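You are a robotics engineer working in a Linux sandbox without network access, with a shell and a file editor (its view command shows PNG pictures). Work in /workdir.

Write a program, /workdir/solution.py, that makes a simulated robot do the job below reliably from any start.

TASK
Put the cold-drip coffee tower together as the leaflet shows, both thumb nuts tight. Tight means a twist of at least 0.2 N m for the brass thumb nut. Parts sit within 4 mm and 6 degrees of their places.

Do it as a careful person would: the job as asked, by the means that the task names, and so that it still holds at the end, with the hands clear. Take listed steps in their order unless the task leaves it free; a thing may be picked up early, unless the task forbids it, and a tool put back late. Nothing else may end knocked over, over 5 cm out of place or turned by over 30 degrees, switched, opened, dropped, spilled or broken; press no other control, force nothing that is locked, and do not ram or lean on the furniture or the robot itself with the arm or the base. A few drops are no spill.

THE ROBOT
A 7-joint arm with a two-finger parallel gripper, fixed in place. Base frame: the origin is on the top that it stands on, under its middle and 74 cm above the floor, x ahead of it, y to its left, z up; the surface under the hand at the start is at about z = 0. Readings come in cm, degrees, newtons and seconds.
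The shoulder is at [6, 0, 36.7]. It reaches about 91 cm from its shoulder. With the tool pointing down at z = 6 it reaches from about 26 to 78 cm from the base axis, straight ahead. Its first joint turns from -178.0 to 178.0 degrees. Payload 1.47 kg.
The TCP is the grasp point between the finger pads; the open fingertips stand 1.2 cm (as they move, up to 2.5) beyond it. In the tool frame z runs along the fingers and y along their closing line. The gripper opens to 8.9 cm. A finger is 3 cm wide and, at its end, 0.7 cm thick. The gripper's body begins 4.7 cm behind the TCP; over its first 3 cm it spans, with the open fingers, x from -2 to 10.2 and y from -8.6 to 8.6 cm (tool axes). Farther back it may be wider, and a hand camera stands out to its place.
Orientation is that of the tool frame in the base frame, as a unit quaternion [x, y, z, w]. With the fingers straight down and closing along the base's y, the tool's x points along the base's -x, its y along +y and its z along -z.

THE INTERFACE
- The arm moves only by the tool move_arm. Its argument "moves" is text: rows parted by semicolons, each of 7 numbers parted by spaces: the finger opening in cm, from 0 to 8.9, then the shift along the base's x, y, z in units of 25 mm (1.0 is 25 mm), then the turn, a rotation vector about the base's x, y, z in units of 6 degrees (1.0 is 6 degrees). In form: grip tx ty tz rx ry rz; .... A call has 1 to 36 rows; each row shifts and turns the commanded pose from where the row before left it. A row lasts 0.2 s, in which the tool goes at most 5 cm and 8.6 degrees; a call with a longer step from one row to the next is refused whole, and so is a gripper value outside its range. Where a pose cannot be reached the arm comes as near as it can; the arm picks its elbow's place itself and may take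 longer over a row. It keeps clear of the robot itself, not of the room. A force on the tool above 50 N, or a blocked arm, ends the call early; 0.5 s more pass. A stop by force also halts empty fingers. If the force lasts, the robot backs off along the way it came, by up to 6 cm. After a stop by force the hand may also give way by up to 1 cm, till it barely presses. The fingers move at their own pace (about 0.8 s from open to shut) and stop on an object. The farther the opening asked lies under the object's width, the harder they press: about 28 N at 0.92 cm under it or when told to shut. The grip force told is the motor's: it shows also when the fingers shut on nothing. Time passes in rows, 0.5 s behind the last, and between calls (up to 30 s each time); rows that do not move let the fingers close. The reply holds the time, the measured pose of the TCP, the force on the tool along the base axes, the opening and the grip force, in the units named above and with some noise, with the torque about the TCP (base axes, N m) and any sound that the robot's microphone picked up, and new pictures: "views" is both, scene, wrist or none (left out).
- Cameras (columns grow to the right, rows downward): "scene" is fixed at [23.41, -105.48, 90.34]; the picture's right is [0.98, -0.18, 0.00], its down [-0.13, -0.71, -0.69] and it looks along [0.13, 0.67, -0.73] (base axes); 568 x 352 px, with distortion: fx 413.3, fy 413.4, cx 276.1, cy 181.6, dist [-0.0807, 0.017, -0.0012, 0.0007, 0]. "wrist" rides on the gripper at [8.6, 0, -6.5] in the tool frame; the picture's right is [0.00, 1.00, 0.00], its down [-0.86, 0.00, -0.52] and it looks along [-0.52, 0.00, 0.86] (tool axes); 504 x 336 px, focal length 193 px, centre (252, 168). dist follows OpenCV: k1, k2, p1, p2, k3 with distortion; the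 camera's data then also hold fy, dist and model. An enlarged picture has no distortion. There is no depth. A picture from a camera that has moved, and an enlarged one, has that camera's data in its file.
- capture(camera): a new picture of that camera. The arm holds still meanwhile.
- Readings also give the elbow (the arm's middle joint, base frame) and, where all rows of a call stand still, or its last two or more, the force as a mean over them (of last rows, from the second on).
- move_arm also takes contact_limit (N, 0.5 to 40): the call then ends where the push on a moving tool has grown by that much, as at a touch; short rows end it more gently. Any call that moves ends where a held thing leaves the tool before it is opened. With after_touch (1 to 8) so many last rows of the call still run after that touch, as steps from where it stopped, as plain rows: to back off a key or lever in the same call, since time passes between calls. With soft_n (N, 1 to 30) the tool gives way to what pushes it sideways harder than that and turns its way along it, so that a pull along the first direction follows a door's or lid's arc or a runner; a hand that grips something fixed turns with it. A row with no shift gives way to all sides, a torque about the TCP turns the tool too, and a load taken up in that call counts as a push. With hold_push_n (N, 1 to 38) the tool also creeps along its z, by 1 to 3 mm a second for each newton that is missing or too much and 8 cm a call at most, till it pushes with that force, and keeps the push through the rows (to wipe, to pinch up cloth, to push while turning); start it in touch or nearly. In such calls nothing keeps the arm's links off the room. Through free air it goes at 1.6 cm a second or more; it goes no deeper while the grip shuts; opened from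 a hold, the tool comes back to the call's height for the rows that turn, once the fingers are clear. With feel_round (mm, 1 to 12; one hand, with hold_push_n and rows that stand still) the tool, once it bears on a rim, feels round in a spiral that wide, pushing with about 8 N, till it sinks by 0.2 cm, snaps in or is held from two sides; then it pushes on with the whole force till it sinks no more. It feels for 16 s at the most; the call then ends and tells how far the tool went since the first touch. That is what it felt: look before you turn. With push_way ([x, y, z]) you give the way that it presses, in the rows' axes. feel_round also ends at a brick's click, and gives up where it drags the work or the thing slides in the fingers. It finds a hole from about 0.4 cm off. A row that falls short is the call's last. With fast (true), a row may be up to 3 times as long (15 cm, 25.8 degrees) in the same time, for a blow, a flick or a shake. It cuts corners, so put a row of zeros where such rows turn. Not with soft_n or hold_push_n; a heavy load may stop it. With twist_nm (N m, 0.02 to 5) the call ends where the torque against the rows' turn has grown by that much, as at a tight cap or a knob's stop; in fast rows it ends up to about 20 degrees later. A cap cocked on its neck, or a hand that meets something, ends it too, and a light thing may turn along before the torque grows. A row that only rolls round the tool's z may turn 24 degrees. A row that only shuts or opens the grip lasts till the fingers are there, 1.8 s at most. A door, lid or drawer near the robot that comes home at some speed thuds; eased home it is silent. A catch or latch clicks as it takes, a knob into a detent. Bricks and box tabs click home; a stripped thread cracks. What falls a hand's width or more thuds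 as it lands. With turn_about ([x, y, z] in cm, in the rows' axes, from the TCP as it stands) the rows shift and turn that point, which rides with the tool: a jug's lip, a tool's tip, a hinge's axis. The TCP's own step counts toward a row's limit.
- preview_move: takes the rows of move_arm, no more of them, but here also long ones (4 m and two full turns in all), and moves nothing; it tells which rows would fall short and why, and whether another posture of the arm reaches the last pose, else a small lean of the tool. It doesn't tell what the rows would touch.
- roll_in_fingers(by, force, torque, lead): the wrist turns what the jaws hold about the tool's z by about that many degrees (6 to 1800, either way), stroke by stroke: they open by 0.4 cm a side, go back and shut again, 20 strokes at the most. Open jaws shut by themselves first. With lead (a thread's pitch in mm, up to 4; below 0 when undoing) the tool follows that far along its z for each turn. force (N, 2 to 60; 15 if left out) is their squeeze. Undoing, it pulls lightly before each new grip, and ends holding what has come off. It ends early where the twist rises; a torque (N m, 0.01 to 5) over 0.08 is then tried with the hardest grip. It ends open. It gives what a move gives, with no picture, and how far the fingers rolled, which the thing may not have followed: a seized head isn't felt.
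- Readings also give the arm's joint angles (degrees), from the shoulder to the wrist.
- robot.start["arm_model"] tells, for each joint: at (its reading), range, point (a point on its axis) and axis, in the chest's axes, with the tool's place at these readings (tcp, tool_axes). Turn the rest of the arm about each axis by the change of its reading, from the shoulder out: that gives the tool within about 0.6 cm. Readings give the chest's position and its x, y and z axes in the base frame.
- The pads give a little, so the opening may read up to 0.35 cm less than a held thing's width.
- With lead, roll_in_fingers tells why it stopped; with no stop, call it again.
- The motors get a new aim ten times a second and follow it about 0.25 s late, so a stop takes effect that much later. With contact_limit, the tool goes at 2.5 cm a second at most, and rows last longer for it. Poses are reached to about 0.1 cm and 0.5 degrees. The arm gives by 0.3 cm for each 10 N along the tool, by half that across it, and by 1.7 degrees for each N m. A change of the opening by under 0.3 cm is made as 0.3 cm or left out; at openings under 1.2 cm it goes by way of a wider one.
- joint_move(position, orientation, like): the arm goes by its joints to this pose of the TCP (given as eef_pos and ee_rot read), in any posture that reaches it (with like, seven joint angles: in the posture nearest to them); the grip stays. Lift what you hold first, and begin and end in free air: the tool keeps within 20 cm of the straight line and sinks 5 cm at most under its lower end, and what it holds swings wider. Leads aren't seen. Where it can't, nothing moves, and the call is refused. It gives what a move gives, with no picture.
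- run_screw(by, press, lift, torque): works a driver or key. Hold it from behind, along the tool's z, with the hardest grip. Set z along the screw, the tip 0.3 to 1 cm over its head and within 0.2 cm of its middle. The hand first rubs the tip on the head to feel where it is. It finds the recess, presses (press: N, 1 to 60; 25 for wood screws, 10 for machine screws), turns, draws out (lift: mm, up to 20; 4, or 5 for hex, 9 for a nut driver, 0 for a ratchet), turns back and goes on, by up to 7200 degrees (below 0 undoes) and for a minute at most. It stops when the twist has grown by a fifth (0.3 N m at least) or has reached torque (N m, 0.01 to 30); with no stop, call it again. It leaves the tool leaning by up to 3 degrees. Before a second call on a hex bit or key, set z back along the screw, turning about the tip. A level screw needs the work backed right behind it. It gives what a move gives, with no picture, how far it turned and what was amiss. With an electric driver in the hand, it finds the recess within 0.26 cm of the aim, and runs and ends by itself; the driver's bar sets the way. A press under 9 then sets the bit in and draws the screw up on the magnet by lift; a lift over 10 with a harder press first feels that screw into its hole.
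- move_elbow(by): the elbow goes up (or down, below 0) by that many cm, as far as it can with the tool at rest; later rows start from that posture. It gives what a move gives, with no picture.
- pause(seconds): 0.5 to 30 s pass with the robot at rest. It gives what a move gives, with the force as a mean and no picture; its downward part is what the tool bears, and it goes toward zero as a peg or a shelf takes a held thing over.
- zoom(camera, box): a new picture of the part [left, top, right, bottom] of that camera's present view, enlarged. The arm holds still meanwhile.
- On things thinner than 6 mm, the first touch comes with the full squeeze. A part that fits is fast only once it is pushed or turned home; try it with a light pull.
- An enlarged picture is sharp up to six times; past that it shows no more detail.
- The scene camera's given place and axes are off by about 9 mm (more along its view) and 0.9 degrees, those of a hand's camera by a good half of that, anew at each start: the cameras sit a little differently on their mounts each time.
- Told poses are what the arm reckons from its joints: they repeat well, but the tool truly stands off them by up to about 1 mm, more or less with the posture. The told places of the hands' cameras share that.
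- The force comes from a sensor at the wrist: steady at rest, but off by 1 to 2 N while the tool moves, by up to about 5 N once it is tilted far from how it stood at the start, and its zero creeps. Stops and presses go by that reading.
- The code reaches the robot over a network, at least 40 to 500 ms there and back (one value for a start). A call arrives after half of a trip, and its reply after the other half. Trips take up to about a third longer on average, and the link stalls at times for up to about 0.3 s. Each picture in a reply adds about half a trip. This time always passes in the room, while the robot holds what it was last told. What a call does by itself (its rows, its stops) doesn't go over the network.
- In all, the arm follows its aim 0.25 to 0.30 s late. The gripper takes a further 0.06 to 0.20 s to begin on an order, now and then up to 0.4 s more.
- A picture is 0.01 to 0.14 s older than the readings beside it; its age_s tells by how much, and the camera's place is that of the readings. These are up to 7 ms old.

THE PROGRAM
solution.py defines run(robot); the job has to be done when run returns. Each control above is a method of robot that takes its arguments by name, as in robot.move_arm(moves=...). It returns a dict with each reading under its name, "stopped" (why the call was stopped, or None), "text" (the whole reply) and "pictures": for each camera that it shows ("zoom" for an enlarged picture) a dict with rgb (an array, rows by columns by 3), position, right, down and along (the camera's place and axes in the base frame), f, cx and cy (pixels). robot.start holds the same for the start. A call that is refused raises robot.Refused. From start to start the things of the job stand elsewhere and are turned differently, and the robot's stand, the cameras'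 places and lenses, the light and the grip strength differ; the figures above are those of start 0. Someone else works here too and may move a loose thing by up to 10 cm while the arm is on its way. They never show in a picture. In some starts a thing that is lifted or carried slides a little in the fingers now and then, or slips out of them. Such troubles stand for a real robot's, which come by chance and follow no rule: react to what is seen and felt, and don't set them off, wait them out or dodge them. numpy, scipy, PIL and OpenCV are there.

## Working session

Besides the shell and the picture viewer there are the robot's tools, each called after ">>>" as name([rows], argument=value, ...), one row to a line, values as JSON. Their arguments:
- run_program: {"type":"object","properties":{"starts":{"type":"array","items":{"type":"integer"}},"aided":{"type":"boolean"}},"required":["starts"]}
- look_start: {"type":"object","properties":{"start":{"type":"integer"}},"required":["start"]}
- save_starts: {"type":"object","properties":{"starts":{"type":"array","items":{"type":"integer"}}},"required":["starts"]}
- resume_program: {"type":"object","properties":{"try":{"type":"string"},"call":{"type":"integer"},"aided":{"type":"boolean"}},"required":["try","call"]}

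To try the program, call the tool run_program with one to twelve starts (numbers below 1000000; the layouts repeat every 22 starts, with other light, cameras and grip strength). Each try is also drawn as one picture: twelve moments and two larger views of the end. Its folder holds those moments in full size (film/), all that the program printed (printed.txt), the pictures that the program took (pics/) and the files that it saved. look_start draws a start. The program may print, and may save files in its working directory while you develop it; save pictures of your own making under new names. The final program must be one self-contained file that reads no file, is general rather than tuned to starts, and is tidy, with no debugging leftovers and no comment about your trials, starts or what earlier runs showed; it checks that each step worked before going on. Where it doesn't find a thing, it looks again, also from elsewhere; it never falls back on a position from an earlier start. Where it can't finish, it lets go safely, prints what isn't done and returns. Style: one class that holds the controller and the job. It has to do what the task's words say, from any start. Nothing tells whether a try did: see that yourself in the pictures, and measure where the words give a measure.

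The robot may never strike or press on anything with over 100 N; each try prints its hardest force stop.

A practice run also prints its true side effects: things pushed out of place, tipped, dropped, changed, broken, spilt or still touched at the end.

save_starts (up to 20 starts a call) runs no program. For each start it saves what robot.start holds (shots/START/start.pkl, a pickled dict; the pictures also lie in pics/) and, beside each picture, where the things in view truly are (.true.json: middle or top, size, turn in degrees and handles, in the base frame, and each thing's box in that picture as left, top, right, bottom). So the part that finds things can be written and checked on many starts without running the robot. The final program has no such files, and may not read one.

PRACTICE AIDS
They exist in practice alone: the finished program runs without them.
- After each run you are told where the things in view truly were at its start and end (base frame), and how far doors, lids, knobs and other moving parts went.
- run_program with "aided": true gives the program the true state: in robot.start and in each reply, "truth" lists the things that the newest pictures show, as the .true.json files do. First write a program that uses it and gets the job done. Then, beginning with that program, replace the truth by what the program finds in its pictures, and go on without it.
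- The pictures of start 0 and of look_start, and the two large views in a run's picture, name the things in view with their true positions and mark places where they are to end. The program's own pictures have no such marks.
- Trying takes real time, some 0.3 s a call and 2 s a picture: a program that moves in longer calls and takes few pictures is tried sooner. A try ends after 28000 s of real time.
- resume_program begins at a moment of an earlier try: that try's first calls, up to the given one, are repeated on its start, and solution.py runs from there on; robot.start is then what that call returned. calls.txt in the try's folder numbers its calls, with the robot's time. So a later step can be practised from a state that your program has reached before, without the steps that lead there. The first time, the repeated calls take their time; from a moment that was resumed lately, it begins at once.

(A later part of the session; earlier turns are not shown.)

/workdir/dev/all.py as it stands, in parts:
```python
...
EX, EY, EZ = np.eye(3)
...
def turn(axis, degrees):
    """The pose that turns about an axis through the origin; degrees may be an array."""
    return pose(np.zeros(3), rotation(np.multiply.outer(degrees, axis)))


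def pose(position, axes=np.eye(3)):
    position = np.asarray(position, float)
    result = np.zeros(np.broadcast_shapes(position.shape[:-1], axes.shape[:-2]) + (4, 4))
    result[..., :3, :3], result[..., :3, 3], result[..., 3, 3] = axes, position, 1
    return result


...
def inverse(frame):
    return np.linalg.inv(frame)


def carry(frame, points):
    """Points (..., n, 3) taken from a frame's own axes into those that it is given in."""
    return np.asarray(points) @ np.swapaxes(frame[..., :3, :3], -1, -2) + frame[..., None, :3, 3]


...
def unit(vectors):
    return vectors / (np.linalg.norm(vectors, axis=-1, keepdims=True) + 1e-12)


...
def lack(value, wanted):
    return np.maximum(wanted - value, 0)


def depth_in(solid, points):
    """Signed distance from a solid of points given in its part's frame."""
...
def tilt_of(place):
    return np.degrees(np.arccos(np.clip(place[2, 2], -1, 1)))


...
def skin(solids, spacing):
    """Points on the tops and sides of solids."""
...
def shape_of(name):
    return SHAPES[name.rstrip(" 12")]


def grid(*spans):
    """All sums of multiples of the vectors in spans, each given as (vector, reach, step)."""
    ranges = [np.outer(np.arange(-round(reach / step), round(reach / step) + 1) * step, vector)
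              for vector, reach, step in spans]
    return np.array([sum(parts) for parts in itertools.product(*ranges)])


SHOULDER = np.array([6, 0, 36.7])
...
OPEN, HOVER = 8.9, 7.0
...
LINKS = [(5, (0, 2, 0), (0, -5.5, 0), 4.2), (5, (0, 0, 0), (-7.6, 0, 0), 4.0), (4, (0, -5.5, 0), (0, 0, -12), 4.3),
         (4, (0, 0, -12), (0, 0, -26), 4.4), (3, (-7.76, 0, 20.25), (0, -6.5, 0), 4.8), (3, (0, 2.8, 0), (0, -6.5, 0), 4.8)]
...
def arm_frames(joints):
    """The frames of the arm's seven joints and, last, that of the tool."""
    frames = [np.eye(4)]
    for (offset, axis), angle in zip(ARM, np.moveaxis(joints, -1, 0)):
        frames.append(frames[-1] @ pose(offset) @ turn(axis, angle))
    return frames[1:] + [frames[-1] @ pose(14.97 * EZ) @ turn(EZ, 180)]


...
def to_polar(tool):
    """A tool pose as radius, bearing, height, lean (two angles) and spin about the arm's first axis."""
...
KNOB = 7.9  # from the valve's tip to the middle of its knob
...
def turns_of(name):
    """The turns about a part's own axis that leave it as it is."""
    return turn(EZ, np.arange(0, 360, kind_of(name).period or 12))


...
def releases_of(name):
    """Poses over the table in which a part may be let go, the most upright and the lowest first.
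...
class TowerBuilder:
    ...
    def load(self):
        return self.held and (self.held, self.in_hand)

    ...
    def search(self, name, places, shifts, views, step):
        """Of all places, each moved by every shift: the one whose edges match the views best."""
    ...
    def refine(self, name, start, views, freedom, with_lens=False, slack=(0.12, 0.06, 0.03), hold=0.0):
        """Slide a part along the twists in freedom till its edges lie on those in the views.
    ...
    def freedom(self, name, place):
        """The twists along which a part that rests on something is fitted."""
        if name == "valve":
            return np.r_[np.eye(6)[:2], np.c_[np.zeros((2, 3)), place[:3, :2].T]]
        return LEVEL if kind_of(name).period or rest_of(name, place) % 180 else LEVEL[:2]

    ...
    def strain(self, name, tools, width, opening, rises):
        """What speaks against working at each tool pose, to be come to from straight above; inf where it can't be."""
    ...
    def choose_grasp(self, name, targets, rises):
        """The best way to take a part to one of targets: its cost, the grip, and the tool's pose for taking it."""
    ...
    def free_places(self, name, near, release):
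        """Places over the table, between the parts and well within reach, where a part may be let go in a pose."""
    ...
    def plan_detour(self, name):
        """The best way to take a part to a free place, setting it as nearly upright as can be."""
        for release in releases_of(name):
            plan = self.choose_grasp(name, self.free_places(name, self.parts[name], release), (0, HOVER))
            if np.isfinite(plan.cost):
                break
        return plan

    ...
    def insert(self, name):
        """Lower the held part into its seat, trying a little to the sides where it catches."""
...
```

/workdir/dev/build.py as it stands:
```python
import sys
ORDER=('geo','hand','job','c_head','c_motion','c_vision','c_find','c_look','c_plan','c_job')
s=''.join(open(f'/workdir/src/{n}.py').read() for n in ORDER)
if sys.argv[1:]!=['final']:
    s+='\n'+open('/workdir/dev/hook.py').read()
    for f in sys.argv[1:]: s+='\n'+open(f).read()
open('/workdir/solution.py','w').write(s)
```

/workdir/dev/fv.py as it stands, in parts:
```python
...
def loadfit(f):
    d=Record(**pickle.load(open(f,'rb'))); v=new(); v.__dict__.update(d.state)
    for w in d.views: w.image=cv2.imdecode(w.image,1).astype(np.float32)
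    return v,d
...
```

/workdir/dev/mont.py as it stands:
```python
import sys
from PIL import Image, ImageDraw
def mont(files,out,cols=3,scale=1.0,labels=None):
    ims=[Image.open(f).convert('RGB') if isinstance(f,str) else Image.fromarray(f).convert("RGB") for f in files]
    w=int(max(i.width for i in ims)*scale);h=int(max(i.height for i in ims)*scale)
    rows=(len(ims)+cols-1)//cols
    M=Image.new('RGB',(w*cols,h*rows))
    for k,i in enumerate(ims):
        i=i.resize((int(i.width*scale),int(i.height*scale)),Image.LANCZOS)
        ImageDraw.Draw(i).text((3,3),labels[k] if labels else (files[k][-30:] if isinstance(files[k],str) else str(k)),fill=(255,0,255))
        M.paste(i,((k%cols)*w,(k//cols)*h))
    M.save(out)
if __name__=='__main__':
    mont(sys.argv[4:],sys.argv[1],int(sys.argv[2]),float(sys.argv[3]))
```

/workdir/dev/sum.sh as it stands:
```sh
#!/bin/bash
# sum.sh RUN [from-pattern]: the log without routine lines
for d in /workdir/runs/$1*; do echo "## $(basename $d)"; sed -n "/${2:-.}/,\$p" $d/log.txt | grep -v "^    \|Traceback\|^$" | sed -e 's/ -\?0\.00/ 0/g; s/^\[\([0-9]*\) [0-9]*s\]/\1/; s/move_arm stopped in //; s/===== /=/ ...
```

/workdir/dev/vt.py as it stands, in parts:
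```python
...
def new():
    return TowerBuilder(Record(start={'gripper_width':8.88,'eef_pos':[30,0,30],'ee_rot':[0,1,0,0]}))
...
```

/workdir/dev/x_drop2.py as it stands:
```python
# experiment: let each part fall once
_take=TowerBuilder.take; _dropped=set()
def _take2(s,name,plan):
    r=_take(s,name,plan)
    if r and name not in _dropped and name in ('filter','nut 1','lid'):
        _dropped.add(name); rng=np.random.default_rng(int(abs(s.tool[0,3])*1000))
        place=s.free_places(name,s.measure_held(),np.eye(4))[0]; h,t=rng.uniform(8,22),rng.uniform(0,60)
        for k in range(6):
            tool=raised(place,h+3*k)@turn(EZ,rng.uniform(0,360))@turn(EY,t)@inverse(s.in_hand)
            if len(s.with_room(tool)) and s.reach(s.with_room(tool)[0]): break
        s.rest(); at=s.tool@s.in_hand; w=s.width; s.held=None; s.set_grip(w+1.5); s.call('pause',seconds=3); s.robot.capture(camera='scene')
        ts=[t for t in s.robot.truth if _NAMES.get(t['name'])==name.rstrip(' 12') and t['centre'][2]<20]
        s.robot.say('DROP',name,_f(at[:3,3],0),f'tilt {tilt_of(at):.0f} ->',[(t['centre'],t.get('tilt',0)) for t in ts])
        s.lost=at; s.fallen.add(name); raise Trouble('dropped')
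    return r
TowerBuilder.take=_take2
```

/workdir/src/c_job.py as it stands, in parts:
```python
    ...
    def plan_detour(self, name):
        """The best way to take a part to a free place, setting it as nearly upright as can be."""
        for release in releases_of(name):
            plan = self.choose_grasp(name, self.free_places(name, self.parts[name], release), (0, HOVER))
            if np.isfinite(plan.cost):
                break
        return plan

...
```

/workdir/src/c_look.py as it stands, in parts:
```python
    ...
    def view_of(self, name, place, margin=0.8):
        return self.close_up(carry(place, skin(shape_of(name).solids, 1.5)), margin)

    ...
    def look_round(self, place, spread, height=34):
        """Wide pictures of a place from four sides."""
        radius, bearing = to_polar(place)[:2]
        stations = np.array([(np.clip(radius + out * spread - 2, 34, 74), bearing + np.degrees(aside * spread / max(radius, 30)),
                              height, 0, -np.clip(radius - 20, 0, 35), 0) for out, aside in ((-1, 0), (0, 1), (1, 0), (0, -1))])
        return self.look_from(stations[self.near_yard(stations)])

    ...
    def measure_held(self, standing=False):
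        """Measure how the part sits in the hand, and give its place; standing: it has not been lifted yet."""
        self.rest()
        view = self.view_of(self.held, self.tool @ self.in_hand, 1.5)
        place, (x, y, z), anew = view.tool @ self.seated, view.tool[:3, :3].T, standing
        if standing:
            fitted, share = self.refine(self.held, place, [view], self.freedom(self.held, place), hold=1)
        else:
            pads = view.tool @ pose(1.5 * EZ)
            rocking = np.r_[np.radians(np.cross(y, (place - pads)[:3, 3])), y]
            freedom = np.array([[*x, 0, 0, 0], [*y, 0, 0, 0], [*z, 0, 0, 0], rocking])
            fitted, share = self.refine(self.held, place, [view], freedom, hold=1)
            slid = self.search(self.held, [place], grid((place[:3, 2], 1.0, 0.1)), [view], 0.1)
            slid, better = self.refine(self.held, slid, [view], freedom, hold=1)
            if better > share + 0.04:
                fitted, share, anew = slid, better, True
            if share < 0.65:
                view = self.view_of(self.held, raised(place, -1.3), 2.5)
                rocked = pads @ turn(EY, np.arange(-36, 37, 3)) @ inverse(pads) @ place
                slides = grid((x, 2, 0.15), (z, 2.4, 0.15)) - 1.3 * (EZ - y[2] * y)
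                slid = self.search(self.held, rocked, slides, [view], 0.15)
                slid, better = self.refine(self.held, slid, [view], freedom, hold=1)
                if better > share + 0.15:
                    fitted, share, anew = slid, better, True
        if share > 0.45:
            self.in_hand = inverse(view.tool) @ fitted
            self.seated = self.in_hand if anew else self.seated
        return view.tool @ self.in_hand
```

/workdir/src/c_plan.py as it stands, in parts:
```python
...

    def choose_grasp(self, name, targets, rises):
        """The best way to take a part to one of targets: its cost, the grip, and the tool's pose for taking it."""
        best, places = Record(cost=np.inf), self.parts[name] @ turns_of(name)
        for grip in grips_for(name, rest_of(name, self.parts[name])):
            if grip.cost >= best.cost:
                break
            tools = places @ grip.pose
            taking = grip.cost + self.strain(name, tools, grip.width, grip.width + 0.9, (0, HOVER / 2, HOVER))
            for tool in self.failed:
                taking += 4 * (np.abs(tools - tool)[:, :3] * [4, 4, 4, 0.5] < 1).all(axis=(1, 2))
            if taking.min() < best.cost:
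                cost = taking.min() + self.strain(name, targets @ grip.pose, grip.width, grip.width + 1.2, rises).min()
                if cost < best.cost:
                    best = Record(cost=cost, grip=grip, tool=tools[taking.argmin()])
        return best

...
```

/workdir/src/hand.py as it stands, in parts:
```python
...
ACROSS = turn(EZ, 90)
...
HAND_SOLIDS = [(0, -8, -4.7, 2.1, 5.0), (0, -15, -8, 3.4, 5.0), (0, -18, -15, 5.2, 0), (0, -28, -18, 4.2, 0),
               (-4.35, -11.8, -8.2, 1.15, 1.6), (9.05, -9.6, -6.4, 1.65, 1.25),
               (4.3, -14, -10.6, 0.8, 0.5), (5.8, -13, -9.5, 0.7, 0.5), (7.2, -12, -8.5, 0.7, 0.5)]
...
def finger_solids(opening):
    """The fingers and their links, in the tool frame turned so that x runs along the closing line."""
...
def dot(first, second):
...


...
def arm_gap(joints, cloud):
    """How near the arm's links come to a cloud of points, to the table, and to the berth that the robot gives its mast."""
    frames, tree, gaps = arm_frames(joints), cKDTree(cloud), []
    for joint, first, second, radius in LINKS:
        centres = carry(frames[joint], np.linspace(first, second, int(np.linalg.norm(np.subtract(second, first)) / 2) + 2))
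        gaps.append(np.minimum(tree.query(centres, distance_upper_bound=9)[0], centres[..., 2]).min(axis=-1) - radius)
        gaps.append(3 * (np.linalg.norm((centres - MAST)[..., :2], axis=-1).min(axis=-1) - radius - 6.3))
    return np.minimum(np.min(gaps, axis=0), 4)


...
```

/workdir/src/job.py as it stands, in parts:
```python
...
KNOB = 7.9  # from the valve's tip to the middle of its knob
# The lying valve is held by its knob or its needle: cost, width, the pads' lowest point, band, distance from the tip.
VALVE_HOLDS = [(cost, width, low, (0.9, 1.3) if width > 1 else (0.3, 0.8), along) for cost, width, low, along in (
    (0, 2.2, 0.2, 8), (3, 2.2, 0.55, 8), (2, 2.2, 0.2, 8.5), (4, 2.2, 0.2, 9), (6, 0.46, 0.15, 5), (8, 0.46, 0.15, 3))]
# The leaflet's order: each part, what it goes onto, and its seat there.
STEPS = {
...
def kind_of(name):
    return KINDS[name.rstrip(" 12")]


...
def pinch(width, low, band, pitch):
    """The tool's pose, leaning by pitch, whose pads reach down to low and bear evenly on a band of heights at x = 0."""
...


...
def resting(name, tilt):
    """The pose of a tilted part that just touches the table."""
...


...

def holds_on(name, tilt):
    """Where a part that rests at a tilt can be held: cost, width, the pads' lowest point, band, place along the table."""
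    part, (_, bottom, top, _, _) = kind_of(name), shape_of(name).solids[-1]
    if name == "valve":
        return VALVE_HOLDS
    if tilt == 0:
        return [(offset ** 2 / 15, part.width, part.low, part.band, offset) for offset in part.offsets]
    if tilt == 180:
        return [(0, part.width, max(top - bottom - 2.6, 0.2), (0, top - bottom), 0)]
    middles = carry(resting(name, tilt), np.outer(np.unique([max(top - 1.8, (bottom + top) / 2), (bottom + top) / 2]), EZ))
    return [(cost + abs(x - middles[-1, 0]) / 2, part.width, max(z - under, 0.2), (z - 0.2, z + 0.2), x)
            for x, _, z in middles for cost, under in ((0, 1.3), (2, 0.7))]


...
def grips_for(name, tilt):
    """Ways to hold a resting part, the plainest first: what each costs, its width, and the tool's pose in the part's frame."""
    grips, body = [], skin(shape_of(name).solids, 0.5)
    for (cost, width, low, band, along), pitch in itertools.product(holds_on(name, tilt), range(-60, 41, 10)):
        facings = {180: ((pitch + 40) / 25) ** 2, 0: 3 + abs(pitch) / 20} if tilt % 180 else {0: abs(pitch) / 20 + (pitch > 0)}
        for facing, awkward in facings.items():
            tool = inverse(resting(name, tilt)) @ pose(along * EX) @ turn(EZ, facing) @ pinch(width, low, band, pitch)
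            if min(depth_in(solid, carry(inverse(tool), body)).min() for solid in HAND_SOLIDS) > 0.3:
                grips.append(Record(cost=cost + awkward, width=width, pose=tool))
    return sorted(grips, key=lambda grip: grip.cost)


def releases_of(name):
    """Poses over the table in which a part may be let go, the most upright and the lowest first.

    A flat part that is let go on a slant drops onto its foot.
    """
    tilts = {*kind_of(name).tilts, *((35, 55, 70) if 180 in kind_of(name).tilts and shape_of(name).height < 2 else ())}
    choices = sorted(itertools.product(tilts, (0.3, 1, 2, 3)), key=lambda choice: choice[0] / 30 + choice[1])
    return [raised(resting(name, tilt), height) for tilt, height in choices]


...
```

View /workdir/runs/029_start13/film.png

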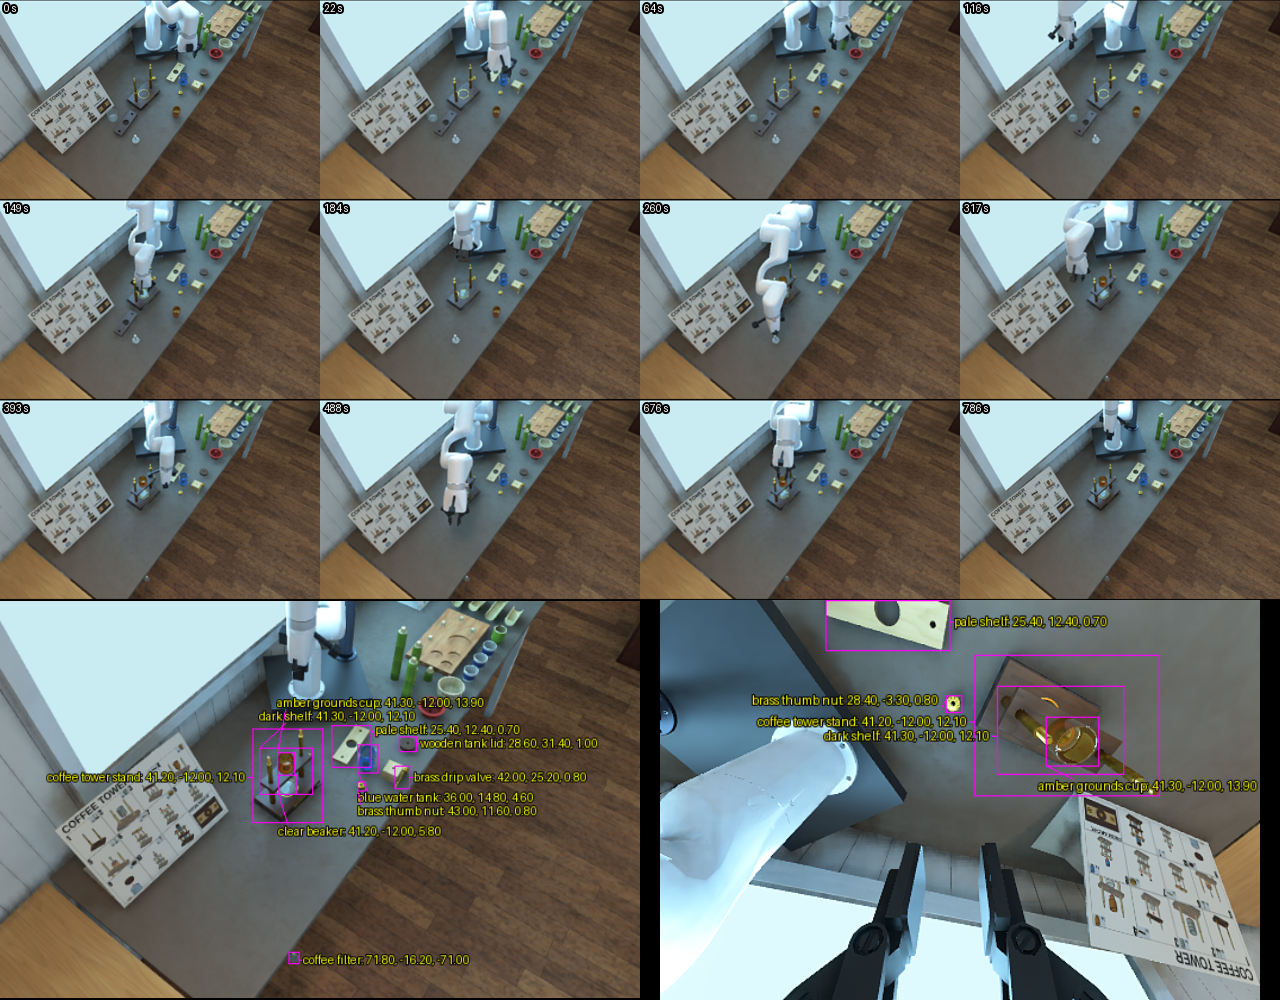

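```bash
cd /workdir && grep -n "^51[0-3] \|^55[23] \|^629 " runs/029_start13/raw.txt | cut -c1-420; cat > dev/t_w.py <<'E'
import sys,re; sys.path.insert(0,'/workdir/dev')
from vt import *
for l in open('/workdir/runs/029_start13/raw.txt'):
    if 'blocked' in l:
        j=np.array(eval(re.search(r"'joint angles': (\[.*?\])",l)[1])); fr=arm_frames(j)
        print(j,[ (carry(fr[jj],[a,b]).round(0).tolist(),r) for jj,a,b,r in LINKS[3:]])
v=new(); n,st=pickle.load(open('/workdir/runs/029_start13/ck_66_survey.pkl','rb')); v.__dict__.update(st)
print(v.yard.round(2))
E
python3 dev/t_w.py
```

```text
509:510 joint_move {'position': [52.66999955735469, -25.959999737963333, 27.800001021219842], 'like': [-29.003057602397433, 14.771212942341606, -0.04890315581050686, 106.60203378793682, -0.1009872682103321, 58.68481811735404, 89.97818170344198], 'orientation': [-0.5077185483908518, 0.8615224180058902, 1.3227565295654512e-09, -0.0009994464320641546]} {'time': 638.5, 'eef_pos': [52.71, -25.93, 27.89], 'contact_force': 
510:511 joint_move {'position': [39.62110140080338, -12.75670841388666, 33.50392770280597], 'like': [-16.171146660461403, -21.662209294934023, -3.3440192978946754, 137.040317004146, -3.0380081284113345, 64.61343323890341, 2.7962300144055945], 'orientation': [0.9835293544732914, -0.18026711588729602, -0.0019844422766682884, 0.013032183542201356]} {'time': 641.0, 'eef_pos': [39.59, -12.71, 33.51], 'contact_force': [0.4
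511:512 joint_move {'position': [26.12801426007911, -3.7220995904888046, 27.80000076917786], 'like': [-3.339235718525373, -58.09563153220965, -6.639135439978844, 167.4786002203552, -5.975028988612337, 70.54204836045278, -84.38572167463079], 'orientation': [0.768712697170846, 0.6395942379417776, -5.665981176957351e-09, -1.110587935043161e-10]} {'time': 644.0, 'eef_pos': [27.96, -4.95, 29.28], 'contact_force': [0.2, 0.
512:513 move_arm {'moves': '2 rows  2.9000 0.0000 0.0000 0.4000 0.0000 0.0000 0.0000'} {'time': 645.0, 'eef_pos': [27.9, -4.95, 31.26], 'contact_force': [0.5, 0.4, 0.5], 'moment': [-0.03, 0.05, 0.02], 'gripper_width': 2.88, 'gripper_force': 0.1, 'joint angles': [-7.0, -53.0, -4.2, 159.9, -4.2, 73.0, -71.8]} 
551:552 joint_move {'position': [45.3290410440266, -14.502826094884757, 35.066058991113565], 'like': [-15.869617859262686, -23.09781576610483, -4.019567719989421, 141.3893001101776, -2.637514494306169, 44.02102418022639, -42.542860837315395], 'orientation': [0.9659349304532312, 0.2083362351453284, 0.12899242561631494, 0.08322666273137024]} {'time': 689.0, 'eef_pos': [45.42, -14.54, 35.07], 'contact_force': [0.4, 0.7,
552:553 joint_move {'position': [26.12801426007911, -3.7220995904888046, 27.80000076917786], 'like': [-3.339235718525373, -58.09563153220965, -6.639135439978844, 167.4786002203552, -5.975028988612337, 70.54204836045278, -84.38572167463079], 'orientation': [0.768712697170846, 0.6395942379417776, -5.665981176957351e-09, -1.110587935043161e-10]} {'time': 691.9, 'eef_pos': [29.36, -5.35, 29.33], 'contact_force': [0.8, 0.
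628:629 joint_move {'position': [27.84499862892419, -5.1459995391304005, 37.50600058723043], 'like': [-4.317040511715447, -52.69278852903963, -5.540909983565882, 149.41607969966537, -5.121356989417848, 83.45367374851418, -71.72304278533606], 'orientation': [0.8450124900538527, 0.5347077722429953, -0.005699971869416813, 0.003000046101027922]} {'time': 785.4, 'eef_pos': [27.91, -5.28, 36.93], 'contact_force': [0.1, 0.6
[ -7.3 -52.1  -4.3 162.8  -4.3  69.4 -71.8] [([[9.0, -2.0, 58.0], [-4.0, 0.0, 63.0]], 4.4), ([[8.0, -2.0, 59.0], [-15.0, -4.0, 58.0]], 4.8), ([[-13.0, 5.0, 59.0], [-15.0, -4.0, 58.0]], 4.8)]
[ -7.2 -51.7  -4.6 163.2  -4.9  65.2 -77.1] [([[10.0, -2.0, 58.0], [-3.0, -0.0, 63.0]], 4.4), ([[8.0, -2.0, 59.0], [-15.0, -4.0, 59.0]], 4.8), ([[-13.0, 5.0, 59.0], [-15.0, -4.0, 59.0]], 4.8)]
[ -8.3 -52.1  -3.7 162.3  -3.9  70.  -73.9] [([[9.0, -2.0, 58.0], [-4.0, 0.0, 63.0]], 4.4), ([[8.0, -1.0, 59.0], [-15.0, -4.0, 59.0]], 4.8), ([[-13.0, 5.0, 59.0], [-15.0, -4.0, 59.0]], 4.8)]
[ -7.5 -52.7  -3.4 150.6  -3.8  82.1 -73.2] [([[9.0, -2.0, 63.0], [-5.0, 0.0, 65.0]], 4.4), ([[7.0, -1.0, 64.0], [-15.0, -4.0, 58.0]], 4.8), ([[-14.0, 5.0, 59.0], [-15.0, -4.0, 58.0]], 4.8)]
[[-8.900e-01 -4.600e-01  2.228e+01]
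 [-8.300e-01 -5.600e-01  2.037e+01]
 [-7.700e-01 -6.400e-01  1.773e+01]
 [ 1.600e-01 -9.900e-01 -4.390e+01]
 [ 2.700e-01 -9.600e-01 -4.900e+01]
 [-8.800e-01  4.700e-01  7.310e+00]
 [ 9.900e-01  1.500e-01 -6.910e+01]
 [ 9.100e-01  4.100e-01 -5.835e+01]
 [ 6.400e-01  7.700e-01 -4.728e+01]
 [ 9.900e-01 -1.500e-01 -7.534e+01]
 [ 9.000e-01 -4.300e-01 -7.507e+01]
 [ 7.700e-01 -6.400e-01 -7.040e+01]
 [ 7.900e-01 -6.100e-01 -7.103e+01]
 [-6.500e-01  7.600e-01 -8.370e+00]
 [-8.000e-01  6.100e-01  8.000e-01]
 [ 4.700e-01  8.800e-01 -4.407e+01]
 [ 3.700e-01  9.300e-01 -4.262e+01]
 [ 8.100e-01  5.900e-01 -5.314e+01]
 [ 7.200e-01  6.900e-01 -4.851e+01]
 [-5.000e-02 -1.000e+00 -3.256e+01]
 [-2.700e-01 -9.600e-01 -1.982e+01]
 [-6.500e-01 -7.600e-01  7.380e+00]
 [-4.700e-01 -8.800e-01 -6.300e+00]
 [-4.700e-01  8.800e-01 -1.728e+01]
 [-2.700e-01  9.600e-01 -2.553e+01]
 [ 1.600e-01  9.900e-01 -3.850e+01]
 [-5.000e-02  1.000e+00 -3.271e+01]]
```

```bash
cd /workdir && cat > dev/t_w.py <<'E'
import sys,re,glob; sys.path.insert(0,'/workdir/dev')
from vt import *
for f in sorted(glob.glob('/workdir/runs/02[2-9]*/raw.txt')):
    J=np.array([eval(m[1]) for l in open(f) if (m:=re.search(r"'joint angles': (\[.*?\])",l))])
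    if len(J)<100: continue
    fr=arm_frames(J); e=carry(fr[3],[(0,2.8,0),(0,-6.5,0)])-SHOULDER; t=fr[-1][:,:3,3]-SHOULDER
    back=np.where(((e[...,:2]*t[:,None,:2]).sum(-1)<0),np.linalg.norm(e[...,:2],axis=-1),0).max(1); i=back.argmax()
    print(f[14:25],len(J),'back',back[i].round(1),(back>15).sum(),J[i].round(),to_polar(fr[-1][i]).round())
E
python3 dev/t_w.py
```

```text
022_start1/ 374 back 10.9 0 [ 73. -27.  -1. 136.  -1.  60.   1.] [ 38.  72.  38.   0. -10.  -0.]
022_start2/ 500 back 14.8 0 [-120.  -28.   58.  143.   30.   57.  175.] [ 36. -59.  26.   1.   0. 161.]
022_start6/ 233 back 15.3 65 [-10. -38.  -0. 152.  -0.  52.   0.] [ 34. -10.  34.   0. -14.   0.]
024_start0/ 569 back 30.3 13 [-127.   80.   36.  164.  -31.  -38.  -91.] [ 35. -28.   6.  29. -52.  29.]
024_start12 431 back 23.0 74 [-126.  -51.   54.  154.   43.   69.  175.] [ 29. -68.  26.   0.   0. 149.]
024_start17 417 back 18.0 8 [ -12.  -44.   -0.  171.   11.   64. -126.] [ 19.  -1.  22.  12.   8. 109.]
024_start3/ 714 back 19.0 25 [ -3. -47.  -0. 162.   0.  39.   0.] [ 34.  -3.  34.   0. -26.  -0.]
024_start6/ 374 back 24.0 53 [ -8. -59.  -7. 166.   0.  65. -39.] [ 23. -10.  30.   6.  -8.  37.]
024_start7/ 378 back 18.6 2 [-10. -43. -11. 157. -11.  46.   9.] [ 34. -22.  34.   0. -20.  -0.]
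024_start9/ 443 back 17.1 2 [ 58. -42.   1. 157.   1.  46.  -0.] [ 34.  59.  34.  -0. -20.  -0.]
027_start0/ 337 back 11.2 0 [-73. -27.  -2. 137.  -1.  60.   0.] [ 38. -75.  38.   0. -10.   0.]
027_start13 234 back 16.7 1 [  72.  -28.  -44.  123.  -20.   78. -144.] [ 38.  18.  40.   0.   0. 162.]
028_start18 1214 back 18.8 56 [ 15. -47.   0. 162.   0.  40.   0.] [ 34.  15.  34.  -0. -25.  -0.]
028_start19 1435 back 20.3 42 [ 46. -47. -12. 166. -17.  27.  12.] [ 36.  36.  34.   0. -34.  -0.]
028_start6/ 1746 back 24.2 175 [ -5. -58. -12. 162. -24.  60.  41.] [ 28. -26.  34.  -7. -18. -20.]
029_start0/ 169 back 18.9 5 [-85. -46.  20. 158.  22.  47. -17.] [ 34. -64.  34.  -0. -21.   0.]
029_start13 454 back 21.7 9 [ -7. -53.  -4. 160.  -4.  73. -72.] [ 22. -13.  31.  -1.  -0.  76.]
```

```bash
cd /workdir && python3 - <<'E'
def sub(f,a,b):
    s=open(f).read(); assert s.count(a)==1,(f,a); open(f,'w').write(s.replace(a,b))
j='src/job.py'
sub(j,'''    middles = carry(resting(name, tilt), np.outer(np.unique([max(top - 1.8, (bottom + top) / 2), (bottom + top) / 2]), EZ))
    return [(cost + abs(x - middles[-1, 0]) / 2, part.width, max(z - under, 0.2), (z - 0.2, z + 0.2), x)
            for x, _, z in middles for cost, under in ((0, 1.3), (2, 0.7))]
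''','''    holds = []
    for _, low, high, radius, _ in shape_of(name).solids:
        for height in {max(high - 1.8, (low + high) / 2), (low + high) / 2}:
            x, _, z = carry(resting(name, tilt), [height * EZ])[0]
            holds += [(cost + lack(height, top - 1.8) / 2 + 3 * (high < top), 2 * radius, max(z - under, 0.2), (z - 0.2, z + 0.2), x)
                      for cost, under in ((0, 1.3), (2, 0.7))]
    return holds
''')
sub(j,'''            if min(depth_in(solid, carry(inverse(tool), body)).min() for solid in HAND_SOLIDS) > 0.3:
''','''            if (min(depth_in(solid, carry(inverse(tool), body)).min() for solid in HAND_SOLIDS) > 0.3
                    and min(depth_in(solid, carry(inverse(tool @ ACROSS), body)).min() for solid in finger_solids(width)) > -0.05):
''')
h='src/hand.py'
sub(h,'''    """How near the arm's links come to a cloud of points, to the table, and to the berth that the robot gives its mast."""
    frames, tree, gaps = arm_frames(joints), cKDTree(cloud), []
''','''    """How near the arm's links come to a cloud of points, to the table, and to the berth that the robot gives its mast.

    A wall may stand right behind the robot, so the elbow also keeps over the robot's own plate.
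    """
    frames, tree = arm_frames(joints), cKDTree(cloud)
    elbow, wrist = ((frames[joint][..., :3, 3] - SHOULDER)[..., :2] for joint in (3, 5))
    gaps = [16.5 + dot(elbow, unit(wrist))[..., 0]]
''')
sub('src/c_look.py','''        stations = np.array([(np.clip(radius + out * spread - 2, 34, 74), bearing + np.degrees(aside * spread / max(radius, 30)),
                              height, 0, -np.clip(radius - 20, 0, 35), 0) for out, aside in ((-1, 0), (0, 1), (1, 0), (0, -1))])
''','''        radii = np.clip(radius - 2 + spread * np.array([-1, 0, 1, 0]), 34, 74)
        stations = np.array([(out, bearing + np.degrees(aside * spread / max(radius, 30)), height, 0, -min(out - 26, 35), 0)
                             for out, aside in zip(radii, (0, 1, 0, -1))])
''')
E
cat > dev/t_v0.py <<'E'
import sys; sys.path.insert(0,'/workdir/dev')
from fv import *
for n in ('filter','nut 1','lid','cup','valve','tank','beaker','pale shelf'):
    print(n,{t:(len(grips_for(n,t)),sorted({round(g.width,1) for g in grips_for(n,t)})) for t in kind_of(n).tilts})
v,d=loadfit(glob.glob('/workdir/runs/029_start0/rest_0226*')[0]); v.parts['filter']=d.place
t0=time.time(); p=v.plan_detour('filter'); print(p.cost,time.time()-t0); print(p.grip.width,to_polar(p.tool).round())
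E
python3 dev/t_v0.py; git -C /workdir status 2>/dev/null | head -1; cat dev/t_plan.py
```

```text
filter {0: (11, [1.4]), 104: (126, [0.5, 1.4, 4.1])}
nut 1 {0: (11, [2.7]), 90: (44, [2.7]), 180: (11, [2.7])}
lid {0: (11, [5.8]), 90: (44, [5.8]), 180: (11, [5.8])}
cup {0: (11, [5.0]), 68: (88, [5.0]), 90: (88, [5.0]), 180: (11, [5.0])}
valve {82.5: (124, [0.5, 2.2])}
tank {0: (11, [5.8]), 59: (85, [5.8]), 90: (85, [5.8]), 180: (11, [5.8])}
beaker {0: (11, [5.8]), 90: (86, [5.8])}
pale shelf {0: (97, [5.6])}
7.011979175203964 9.522214889526367
0.5 [  47.  -55.    3.    0.    0. -110.]
import sys; sys.path.insert(0,'/workdir/dev')
from vt import *
_f=lambda a,d=0:'['+' '.join(f'{v:.{d}f}' for v in np.ravel(a))+']'
def setup(s):
    v=new(); th=json.load(open(f'/workdir/shots/{s}/pics/000_scene.true.json'))['things']; v.parts=truth_of(th)
    if v.parts['valve'][2,2]<.2: v.parts['valve'][2,3]=0.15
    v.yard=ConvexHull(v.obstacles()[:,:2]).equations
    return v
def show(r): return f'{r.cost:.1f} '+(f'pick {_f(to_polar(r.tool))} w{r.grip.width} grip {_f(r.grip.pose[:3,3],1)}' if np.isfinite(r.cost) else '')
def aside(v,n,d):
    v.held,v.width,v.in_hand=n,d.grip.width,inverse(d.grip.pose); P=v.parts.pop(n); v.parts[n]=v.rank_places(v.free_places(n,P,releases_of(n)[0]),(0,7))[0]; v.held=None
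if __name__=='__main__':
  for s in map(int,sys.argv[1:]):
    v=setup(s); out=[]; t0=time.time()
    loose=dict(v.parts); barred=[]
    for n in STEPS:
        if n in loose and (c:=v.plan_detour(n).cost)>15: barred.append((n,c))
        v.parts[n]=v.seats(n)[0]
    v.parts=loose; t1=time.time()
    for n,c in barred:
        d=v.plan_detour(n); out.append(f'  GATHER {n} later {c:.1f} now '+show(d))
        if d.cost<c-5: aside(v,n,d)
    for n in STEPS:
        if n not in v.parts: out.append('  no '+n); v.parts[n]=v.seats(n)[0]; continue
        for k in range(2):
            r=v.choose_grasp(n,v.seats(n),rises_of(n)); tag=''
            if r.cost>=12 and k==0:
                d=v.plan_detour(n)
                if r.cost>d.cost+6: tag=f'DETOUR({r.cost:.0f})'; r=d
            if r.cost>7 or k or tag: out.append(f'  {n} {tag} '+show(r))
            if not tag: break
            aside(v,n,r)
        v.parts[n]=v.seats(n)[0]
    print('start',s,round(t1-t0),round(time.time()-t1),'s'+''.join('\n'+o for o in out),flush=True)
```

```bash
cd /workdir && (python3 dev/t_plan.py 0 1 2 3 4 5 6 7 8 9 > /tmp/p1.txt 2>&1 & python3 dev/t_plan.py 10 11 12 13 15 16 17 18 19 > /tmp/p2.txt 2>&1; wait); cat /tmp/p1.txt /tmp/p2.txt | cut -c1-110; ls runs/029_start0/ck*; grep -c . runs/029_start0/calls.txt; grep -c REFUSED runs/029_start0/log.txt
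```

```text
start 0 15 17 s
  GATHER valve later inf now 22.6 pick [79 -49 3 -9 -21 -55] w2.2 grip [-2.2 -0.0 8.4]
  dark shelf DETOUR(12) 2.5 pick [22 -24 3 -10 17 30] w5.6 grip [1.5 0.0 2.8]
  dark shelf  4.8 pick [33 -54 3 -0 0 -6] w5.6 grip [2.6 0.0 2.4]
start 1 8 11 s
  beaker DETOUR(inf) 0.5 pick [74 25 6 -4 -9 -23] w5.8 grip [-0.1 0.0 6.2]
  beaker  1.0 pick [65 30 6 -0 -0 0] w5.8 grip [0.0 0.0 5.9]
start 2 7 6 s
start 3 8 8 s
  dark shelf  9.9 pick [68 18 3 5 -40 7] w5.6 grip [-6.8 0.0 2.9]
  cup  9.6 pick [83 26 7 10 -49 12] w5.0 grip [-0.4 0.0 7.1]
start 4 9 8 s
  beaker DETOUR(inf) 0.7 pick [74 -23 6 0 -10 2] w5.8 grip [-0.1 0.0 6.2]
  beaker  1.0 pick [59 -28 6 -0 -0 1] w5.8 grip [0.0 0.0 5.9]
start 5 9 9 s
  dark shelf  10.8 pick [80 -37 3 -17 -25 -33] w5.6 grip [6.3 0.0 2.9]
start 6 7 7 s
start 7 7 6 s
  dark shelf  8.5 pick [72 -29 3 30 -26 49] w5.6 grip [-6.8 0.0 2.9]
start 8 8 8 s
  cup  9.1 pick [81 21 7 36 -48 37] w5.0 grip [-0.4 0.0 6.9]
  valve  8.9 pick [28 79 3 5 8 -33] w2.2 grip [-1.7 0.0 8.0]
start 9 5 7 s
  beaker DETOUR(inf) 2.5 pick [83 19 6 -2 -40 -3] w5.8 grip [-0.3 0.0 6.5]
  beaker  0.9 pick [65 38 6 -0 0 -11] w5.8 grip [0.0 0.0 5.9]
  cup  7.3 pick [76 29 7 -1 -10 -5] w5.0 grip [-0.1 0.0 6.9]
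start 10 10 5 s
start 11 6 7 s
  cup  8.9 pick [76 28 7 -41 -44 -43] w5.0 grip [-0.4 0.0 6.9]
start 12 7 8 s
start 13 10 11 s
  valve  13.0 pick [43 42 3 -10 -1 -83] w2.2 grip [-1.5 -0.0 9.6]
start 15 9 7 s
  dark shelf  9.3 pick [72 2 3 38 -14 -110] w5.6 grip [6.8 0.0 2.9]
start 16 8 7 s
  beaker DETOUR(inf) 6.8 pick [84 26 6 5 -50 5] w5.8 grip [-0.3 0.0 6.4]
  beaker  1.0 pick [45 49 6 -0 0 -4] w5.8 grip [0.0 0.0 5.9]
start 17 10 15 s
  beaker DETOUR(inf) 1.2 pick [77 -27 6 0 -20 1] w5.8 grip [-0.2 0.0 6.3]
  beaker  0.9 pick [60 -16 6 -0 0 -5] w5.8 grip [0.0 0.0 5.9]
  valve DETOUR(28) 14.3 pick [26 69 3 39 2 92] w2.2 grip [-2.0 0.0 7.8]
  valve  3.1 pick [32 3 3 8 -5 57] w2.2 grip [-1.7 -0.0 8.6]
start 18 7 7 s
start 19 8 8 s
runs/029_start0/ck_138_cup.pkl
runs/029_start0/ck_173_filter.pkl
runs/029_start0/ck_46_beaker.pkl
runs/029_start0/ck_46_survey.pkl
runs/029_start0/ck_79_darkshelf.pkl
228
0
```

```bash
cd /workdir && sed -i 's/rng.uniform(8,22)/rng.uniform(5,12)/' dev/x_drop2.py && python3 dev/build.py dev/x_drop2.py && echo /workdir/runs/029_start0/ck_173_filter.pkl > dev/resume
```

```text
(no output)
```

>>> resume_program(try="029_start0", call=173, aided=true)

```text
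start 0: the program ran to its end; ended at 1261 s after 466 calls; force stops 0; side effects: none; picture: runs/030_start0/film.png
truly, at the start (base frame, cm): coffee tower stand middle [44.1, -34.7, 12.1], turned -40.0 degrees; clear beaker middle [20.6, -28.3, 3.4], turned -139.0 degrees; dark shelf middle [24.4, -8.8, 0.7], turned 6.0 degrees; amber grounds cup middle [26.2, -40.3, 3.7], turned 59.0 degrees; coffee filter middle [34.4, -43.2, 3.0], turned 123.0 degrees; pale shelf middle [64.7, -45.8, 0.7], turned -26.0 degrees; blue water tank middle [37.3, -53.7, 4.6], turned 146.0 degrees; wooden tank lid middle [54.1, -51.5, 1.0], turned -138.0 degrees; brass drip valve middle [58.2, -63.3, 0.7], turned 170.0 degrees; brass thumb nut middle [29.5, -47.0, 0.8], turned 146.0 degrees; brass thumb nut middle [57.7, -31.0, 0.8], turned 131.0 degrees; wooden valve holder middle [48.4, -61.9, 2.0], turned -40.0 degrees
truly, at the end (base frame, cm): coffee tower stand middle [44.1, -34.7, 12.1], turned -40.0 degrees; clear beaker middle [44.2, -34.7, 5.8], turned -107.0 degrees; dark shelf middle [44.2, -34.7, 12.1], turned 140.0 degrees; amber grounds cup middle [44.3, -34.7, 13.9], turned 70.0 degrees; coffee filter middle [44.4, -34.8, 16.2], turned 122.0 degrees; pale shelf middle [44.2, -34.6, 22.1], turned -41.0 degrees; blue water tank middle [44.2, -34.7, 24.8], turned 165.0 degrees; wooden tank lid middle [44.2, -34.6, 29.7], turned 163.0 degrees; brass drip valve middle [58.2, -63.3, 0.7], turned 170.0 degrees; brass thumb nut middle [49.3, -39.1, 23.6], turned 176.0 degrees; brass thumb nut middle [39.0, -30.3, 23.6], turned 167.0 degrees
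Trying again: dropped.
Trying again: dropped.
Trying again: dropped.
Trying again: there is no way to take the valve.
Trying again: there is no way to take the valve.
Trying again: there is no way to take the valve.
Trying again: there is no way to take the valve.
Trying again: there is no way to take the valve.
Trying again: there is no way to take the valve.
Giving up: the valve could not be fitted.
Not done: valve.
```

```bash
cd /workdir && N=70 W=150 dev/sum.sh 030
```

```text
## 030_start0
173=filter 
198 DROP filter [24 -37 9] tilt 43 -> [([22.4, -34.2, 1.3], 104)]
198 TROUBLE dropped [29 -38 15]
212 patches [21 -33 0] [24 -35 0] [38 -32 13]
221 best_rest filter q0.66 tilt 104 views 3
221 relocate filter [24.8 -35.9 2.1] tilt 104
221 choose_grasp filter cost inf 8s 
221 choose_grasp filter cost 12.9 5s pick [36 -66 3 10 -17 -149] w1.4 grip [-2.2 0.0 4.9]
228 inspect filter True q0.58 [-0.10 0.02 -0.20]
233 inspect filter True q0.64 [-0.03 0.02 0.07]
240 REFUSED joint_move [-88 -13 21 158 42 22 111] from [-122 16 40 163 -29 -10 160]
249   stopped: row 8: touch [22.16, -31.06, 5.1]
251 put_aside filter at [33 -61 0]
274 inspect cup True q0.69 [-0.01 -0.04 0]
287=paleshelf 
310 measure_held q0.97 [-0.01 0 0.28 0 -2.94 0] w5.6
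320=nut1 
343 DROP nut 1 [28 -47 5] tilt 22 -> [([30.8, -50.1, 0.8], 180), ([57.7, -31.0, 0.8], 0)]
343 TROUBLE dropped [28 -46 8]
356 patches [31 -50 0] [51 -29 0] [43 -38 2]
367 best_rest nut 1 q0.78 tilt 180 views 3
367 relocate nut 1 [30.8 -50.1 1.6] tilt 180
367 choose_grasp nut 1 cost inf 1s 
367 choose_grasp nut 1 cost inf 1s 
367 choose_grasp nut 1 cost inf 1s 
393   stopped: row 7: touch [28.1, -42.98, 2.92]
408 patches [28 -41 0] [49 -31 2] [51 -30 0]
417 best_rest nut 1 q0.93 tilt 90 views 3
417 relocate nut 1 [28.0 -41.5 1.4] tilt 90
417 put_aside nut 1 at [47 -62 1]
417 choose_grasp nut 1 cost 12.1 2s pick [46 -61 3 -5 -9 -28] w2.7 grip [-2.0 -0.0 1.4]
1000.0 990.0 188.0T 45.0 469=nut2 1000.0 950.0 204.0T 45.0 516=tank 558=lid 
581   SOUND thud
583 DROP lid [38 -51 10] tilt 16 -> [([39.0, -51.9, 1.0], 0)]
583 TROUBLE dropped [39 -51 13]
596 patches [39 -52 0] [38 -34 2] [29 -55 0]
605 best_rest lid q0.96 tilt 0 views 3
605 relocate lid [39.0 -51.9 0.0] tilt 0
624 inspect tank True q0.69 [0.02 0.01 0]
637=valve 
637 choose_grasp valve cost inf 2s 
637 choose_grasp valve cost inf 1s 
637 choose_grasp valve cost inf 1s 
637 TROUBLE there is no way to take the valve [44 -35 39]
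637 choose_grasp valve cost inf 1s 
637 choose_grasp valve cost inf 1s 
637 choose_grasp valve cost inf 2s 
637 TROUBLE there is no way to take the valve [44 -35 39]
637 choose_grasp valve cost inf 1s 
637 choose_grasp valve cost inf 1s 
637 choose_grasp valve cost inf 2s 
637 TROUBLE there is no way to take the valve [44 -35 39]
637 choose_grasp valve cost inf 2s 
637 choose_grasp valve cost inf 2s 
637 choose_grasp valve cost inf 2s 
637 TROUBLE there is no way to take the valve [44 -35 39]
637 choose_grasp valve cost inf 1s 
637 choose_grasp valve cost inf 1s 
637 choose_grasp valve cost inf 1s 
637 TROUBLE there is no way to take the valve [44 -35 39]
637 choose_grasp valve cost inf 1s 
637 choose_grasp valve cost inf 1s 
637 choose_grasp valve cost inf 1s 
637 TROUBLE there is no way to take the valve [44 -35 39]
637 TROUBLE the valve could not be fitted [44 -35 39]
639 END ['beaker', 'dark shelf', 'cup', 'filter', 'pale shelf', 'nut 1', 'nut 2', 'tank', 'lid'] t 1261.1
```

```bash
cd /workdir && head -8 runs/029_start0/log.txt | cut -c1-160; cat > dev/t_v0.py <<'E'
import sys; sys.path.insert(0,'/workdir/dev')
from vt import *
v=new(); n,st=pickle.load(open('/workdir/runs/029_start0/ck_46_survey.pkl','rb')); v.__dict__.update(st)
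V=v.parts['valve']; print(V.round(2), tilt_of(V))
for r in releases_of('valve'):
    F=v.free_places('valve',V,r); print(len(F), v.choose_grasp('valve',F,(0,HOVER)).cost)
places=V@turns_of('valve'); out=[]
for g in grips_for('valve',82.5):
    t=v.strain('valve',places@g.pose,g.width,g.width+.9,(0,3.5,7))
    if np.isfinite(t.min()): out.append((round(g.cost+t.min(),1),g.width,g.pose[:3,3].round(1).tolist(),to_polar((places@g.pose)[t.argmin()]).round().tolist()))
print(len(out)); [print(o) for o in sorted(out)[:8]]
E
python3 dev/t_v0.py | sed 's/np.float64//'
```

```text
[46 100s] survey lens [-0.08 0.32 0.48 0.25 0.08 0.24] missing set() clutter 197
[46 107s] choose_grasp valve cost inf 1s 
[46 108s] choose_grasp valve cost inf 1s 
[46 109s] choose_grasp valve cost inf 1s 
[46 110s] choose_grasp valve cost inf 1s 
[46 111s] choose_grasp valve cost inf 1s 
[46 112s] choose_grasp valve cost inf 1s 
[46 113s] choose_grasp valve cost inf 1s 
[[ 1.000e-02 -9.900e-01  1.500e-01  5.764e+01]
 [ 1.000e-01  1.500e-01  9.800e-01 -6.761e+01]
 [-9.900e-01  0.000e+00  1.100e-01  1.500e-01]
 [ 0.000e+00  0.000e+00  0.000e+00  1.000e+00]] 83.93731276061149
90 inf
90 inf
90 inf
90 inf
0
```

```bash
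cd /workdir && cat >> dev/t_v0.py <<'E'
for skew in (-60,-45,-30,-20,-10,10,20,30,45):
  out=[]
  for g in grips_for('valve',82.5):
    if g.width<1: continue
    K=V@pose(KNOB*EZ); S=pose(K[:3,3])@turn(EZ,skew)@pose(-K[:3,3])
    T=(S@places@g.pose)
    t=v.strain('valve',T,2.7,3.6,(0,3.5,7))
    if np.isfinite(t.min()): out.append((round(g.cost+t.min(),1),g.pose[:3,3].round(1).tolist(),to_polar(T[t.argmin()]).round().tolist()))
  print(skew,len(out),sorted(out)[:2])
E
python3 dev/t_v0.py | sed 's/np.float64//g' | tail -9
```

```text
-60 0 []
-45 0 []
-30 0 []
-20 0 []
-10 0 []
10 0 []
20 0 []
30 3 [((15.1), [-2.2, -0.0, 8.6], [79.0, -48.0, 3.0, -11.0, -29.0, -20.0]), ((20.5), [-2.2, 0.0, 8.6], [79.0, -48.0, 3.0, -11.0, -29.0, 160.0])]
45 3 [((4.7), [-2.2, -0.0, 8.8], [79.0, -49.0, 3.0, -4.0, -41.0, -5.0]), ((5.1), [-2.2, -0.0, 8.6], [79.0, -49.0, 3.0, -3.0, -31.0, -5.0])]
```

```bash
cd /workdir && python3 - <<'E'
def sub(f,a,b):
    s=open(f).read(); assert s.count(a)==1,(f,a); open(f,'w').write(s.replace(a,b))
j='src/job.py'
s=open(j).read()
a=s.index('# The lying valve is held'); b=s.index("# The leaflet's order")
s=s[:a]+s[b:]
a=s.index('def holds_on'); b=s.index('def releases_of')
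s=s[:a]+'''def hold(cost, width, low, band, along, skew=0):
    """A place for the pads on a resting part; along: how far along the table; skew: how far off square they stand."""
    return Record(cost=cost, width=width, low=low, band=band, along=along, skew=skew)


def holds_on(name, tilt):
    """Where a part that rests at a tilt can be held."""
    part, (_, bottom, top, _, _), knob, needle = kind_of(name), shape_of(name).solids[-1], (0.9, 1.3), (0.3, 0.8)
    if name == "valve":
        return [hold(0, 2.2, 0.2, knob, 8), hold(3, 2.2, 0.55, knob, 8), hold(2, 2.2, 0.2, knob, 8.5),
                hold(4, 2.2, 0.2, knob, 9), hold(6, 0.46, 0.15, needle, 5), hold(8, 0.46, 0.15, needle, 3),
                *(hold(4 + abs(skew) / 8, 2.4, 0.2, knob, KNOB, skew) for skew in (-42, -25, 25, 42))]
    if tilt == 0:
        return [hold(offset ** 2 / 15, part.width, part.low, part.band, offset) for offset in part.offsets]
    if tilt == 180:
        return [hold(0, part.width, max(top - bottom - 2.6, 0.2), (0, top - bottom), 0)]
    holds = []
    for _, low, high, radius, _ in shape_of(name).solids:
        for height in {max(high - 1.8, (low + high) / 2), (low + high) / 2}:
            x, _, z = carry(resting(name, tilt), [height * EZ])[0]
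            holds += [hold(cost + lack(height, top - 1.8) / 2 + 3 * (high < top), 2 * radius, max(z - under, 0.2),
                           (z - 0.2, z + 0.2), x) for cost, under in ((0, 1.3), (2, 0.7))]
    return holds


@functools.cache
def grips_for(name, tilt):
    """Ways to hold a resting part, the plainest first: what each costs, its width, and the tool's pose in the part's frame."""
    grips, body = [], carry(resting(name, tilt), skin(shape_of(name).solids, 0.5))
    for spot, pitch in itertools.product(holds_on(name, tilt), range(-60, 41, 10)):
        facings = {180: ((pitch + 40) / 25) ** 2, 0: 3 + abs(pitch) / 20} if tilt % 180 else {0: abs(pitch) / 20 + (pitch > 0)}
        for facing, awkward in facings.items():
            tool = pose(spot.along * EX) @ turn(EZ, facing + spot.skew) @ pinch(spot.width, spot.low, spot.band, pitch)
            fingers = finger_solids(spot.width + 0.9 * bool(spot.skew))
            if (min(depth_in(solid, carry(inverse(tool), body)).min() for solid in HAND_SOLIDS) > 0.3
                    and min(depth_in(solid, carry(inverse(tool @ ACROSS), body)).min() for solid in fingers) > -0.05):
                grips.append(Record(cost=spot.cost + awkward, width=spot.width, skew=spot.skew,
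                                    pose=inverse(resting(name, tilt)) @ tool))
    return sorted(grips, key=lambda grip: grip.cost)


'''+s[b:]
open(j,'w').write(s)
p='src/c_plan.py'
sub(p,'''    def choose_grasp(self, name, targets, rises):
        """The best way to take a part to one of targets: its cost, the grip, and the tool's pose for taking it."""''','''    def choose_grasp(self, name, targets, rises, square=True):
        """The best way to take a part to one of targets: its cost, the grip, and the tool's pose for taking it."""''')
sub(p,'''                break
            tools = places @ grip.pose
''','''                break
            if square and grip.skew:
                continue
            tools = places @ grip.pose
''')
c='src/c_job.py'
sub(c,"self.free_places(name, self.parts[name], release), (0, HOVER))","self.free_places(name, self.parts[name], release), (0, HOVER), False)")
l='src/c_look.py'
sub(l,'''            fitted, share = self.refine(self.held, place, [view], self.freedom(self.held, place), hold=1)
''','''            fitted, share = self.refine(self.held, place, [view], self.freedom(self.held, place), hold=1)
            if share < 0.55 and self.held == "valve":  # the pads may have swung it round
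                knob = pose(carry(place, [KNOB * EZ])[0])
                swung = self.search("valve", knob @ turn(EZ, np.arange(-45, 46, 3)) @ inverse(knob) @ place,
                                    grid((EX, 0.6, 0.1), (EY, 0.6, 0.1)), [view], 0.15)
                fitted, share = self.refine("valve", swung, [view], self.freedom("valve", swung), hold=1)
''')
sub(l,'''        view = self.view_of(self.held, self.tool @ self.in_hand, 1.5)
''','''        view = self.view_of(self.held, self.tool @ self.in_hand, 1.5)
''')
E
cat > dev/t_v0.py <<'E'
import sys; sys.path.insert(0,'/workdir/dev')
from vt import *
import collections
print(collections.Counter((g.width,g.skew) for g in grips_for('valve',82.5)))
for r in ('027','029'):
    v=new(); n,st=pickle.load(open(f'/workdir/runs/{r}_start0/ck_46_survey.pkl','rb')); v.__dict__.update(st)
    t0=time.time(); p=v.plan_detour('valve'); print(p.cost,p.grip.skew,p.grip.cost,to_polar(p.tool).round(),time.time()-t0)
E
python3 dev/t_v0.py
```

```text
Counter({(2.2, 0): 88, (0.46, 0): 36, (2.4, -25): 22, (2.4, 25): 22, (2.4, -42): 22, (2.4, 42): 22})
11.808414081138233 42 9.25 [ 79. -48.   3.  -7. -39.  -9.] 1.8587846755981445Traceback (most recent call last):
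  File "/workdir/dev/t_v0.py", line 7, in <module>
    t0=time.time(); p=v.plan_detour('valve'); print(p.cost,p.grip.skew,p.grip.cost,to_polar(p.tool).round(),time.time()-t0)
                                                           ^^^^^^
AttributeError: 'types.SimpleNamespace' object has no attribute 'grip'
```

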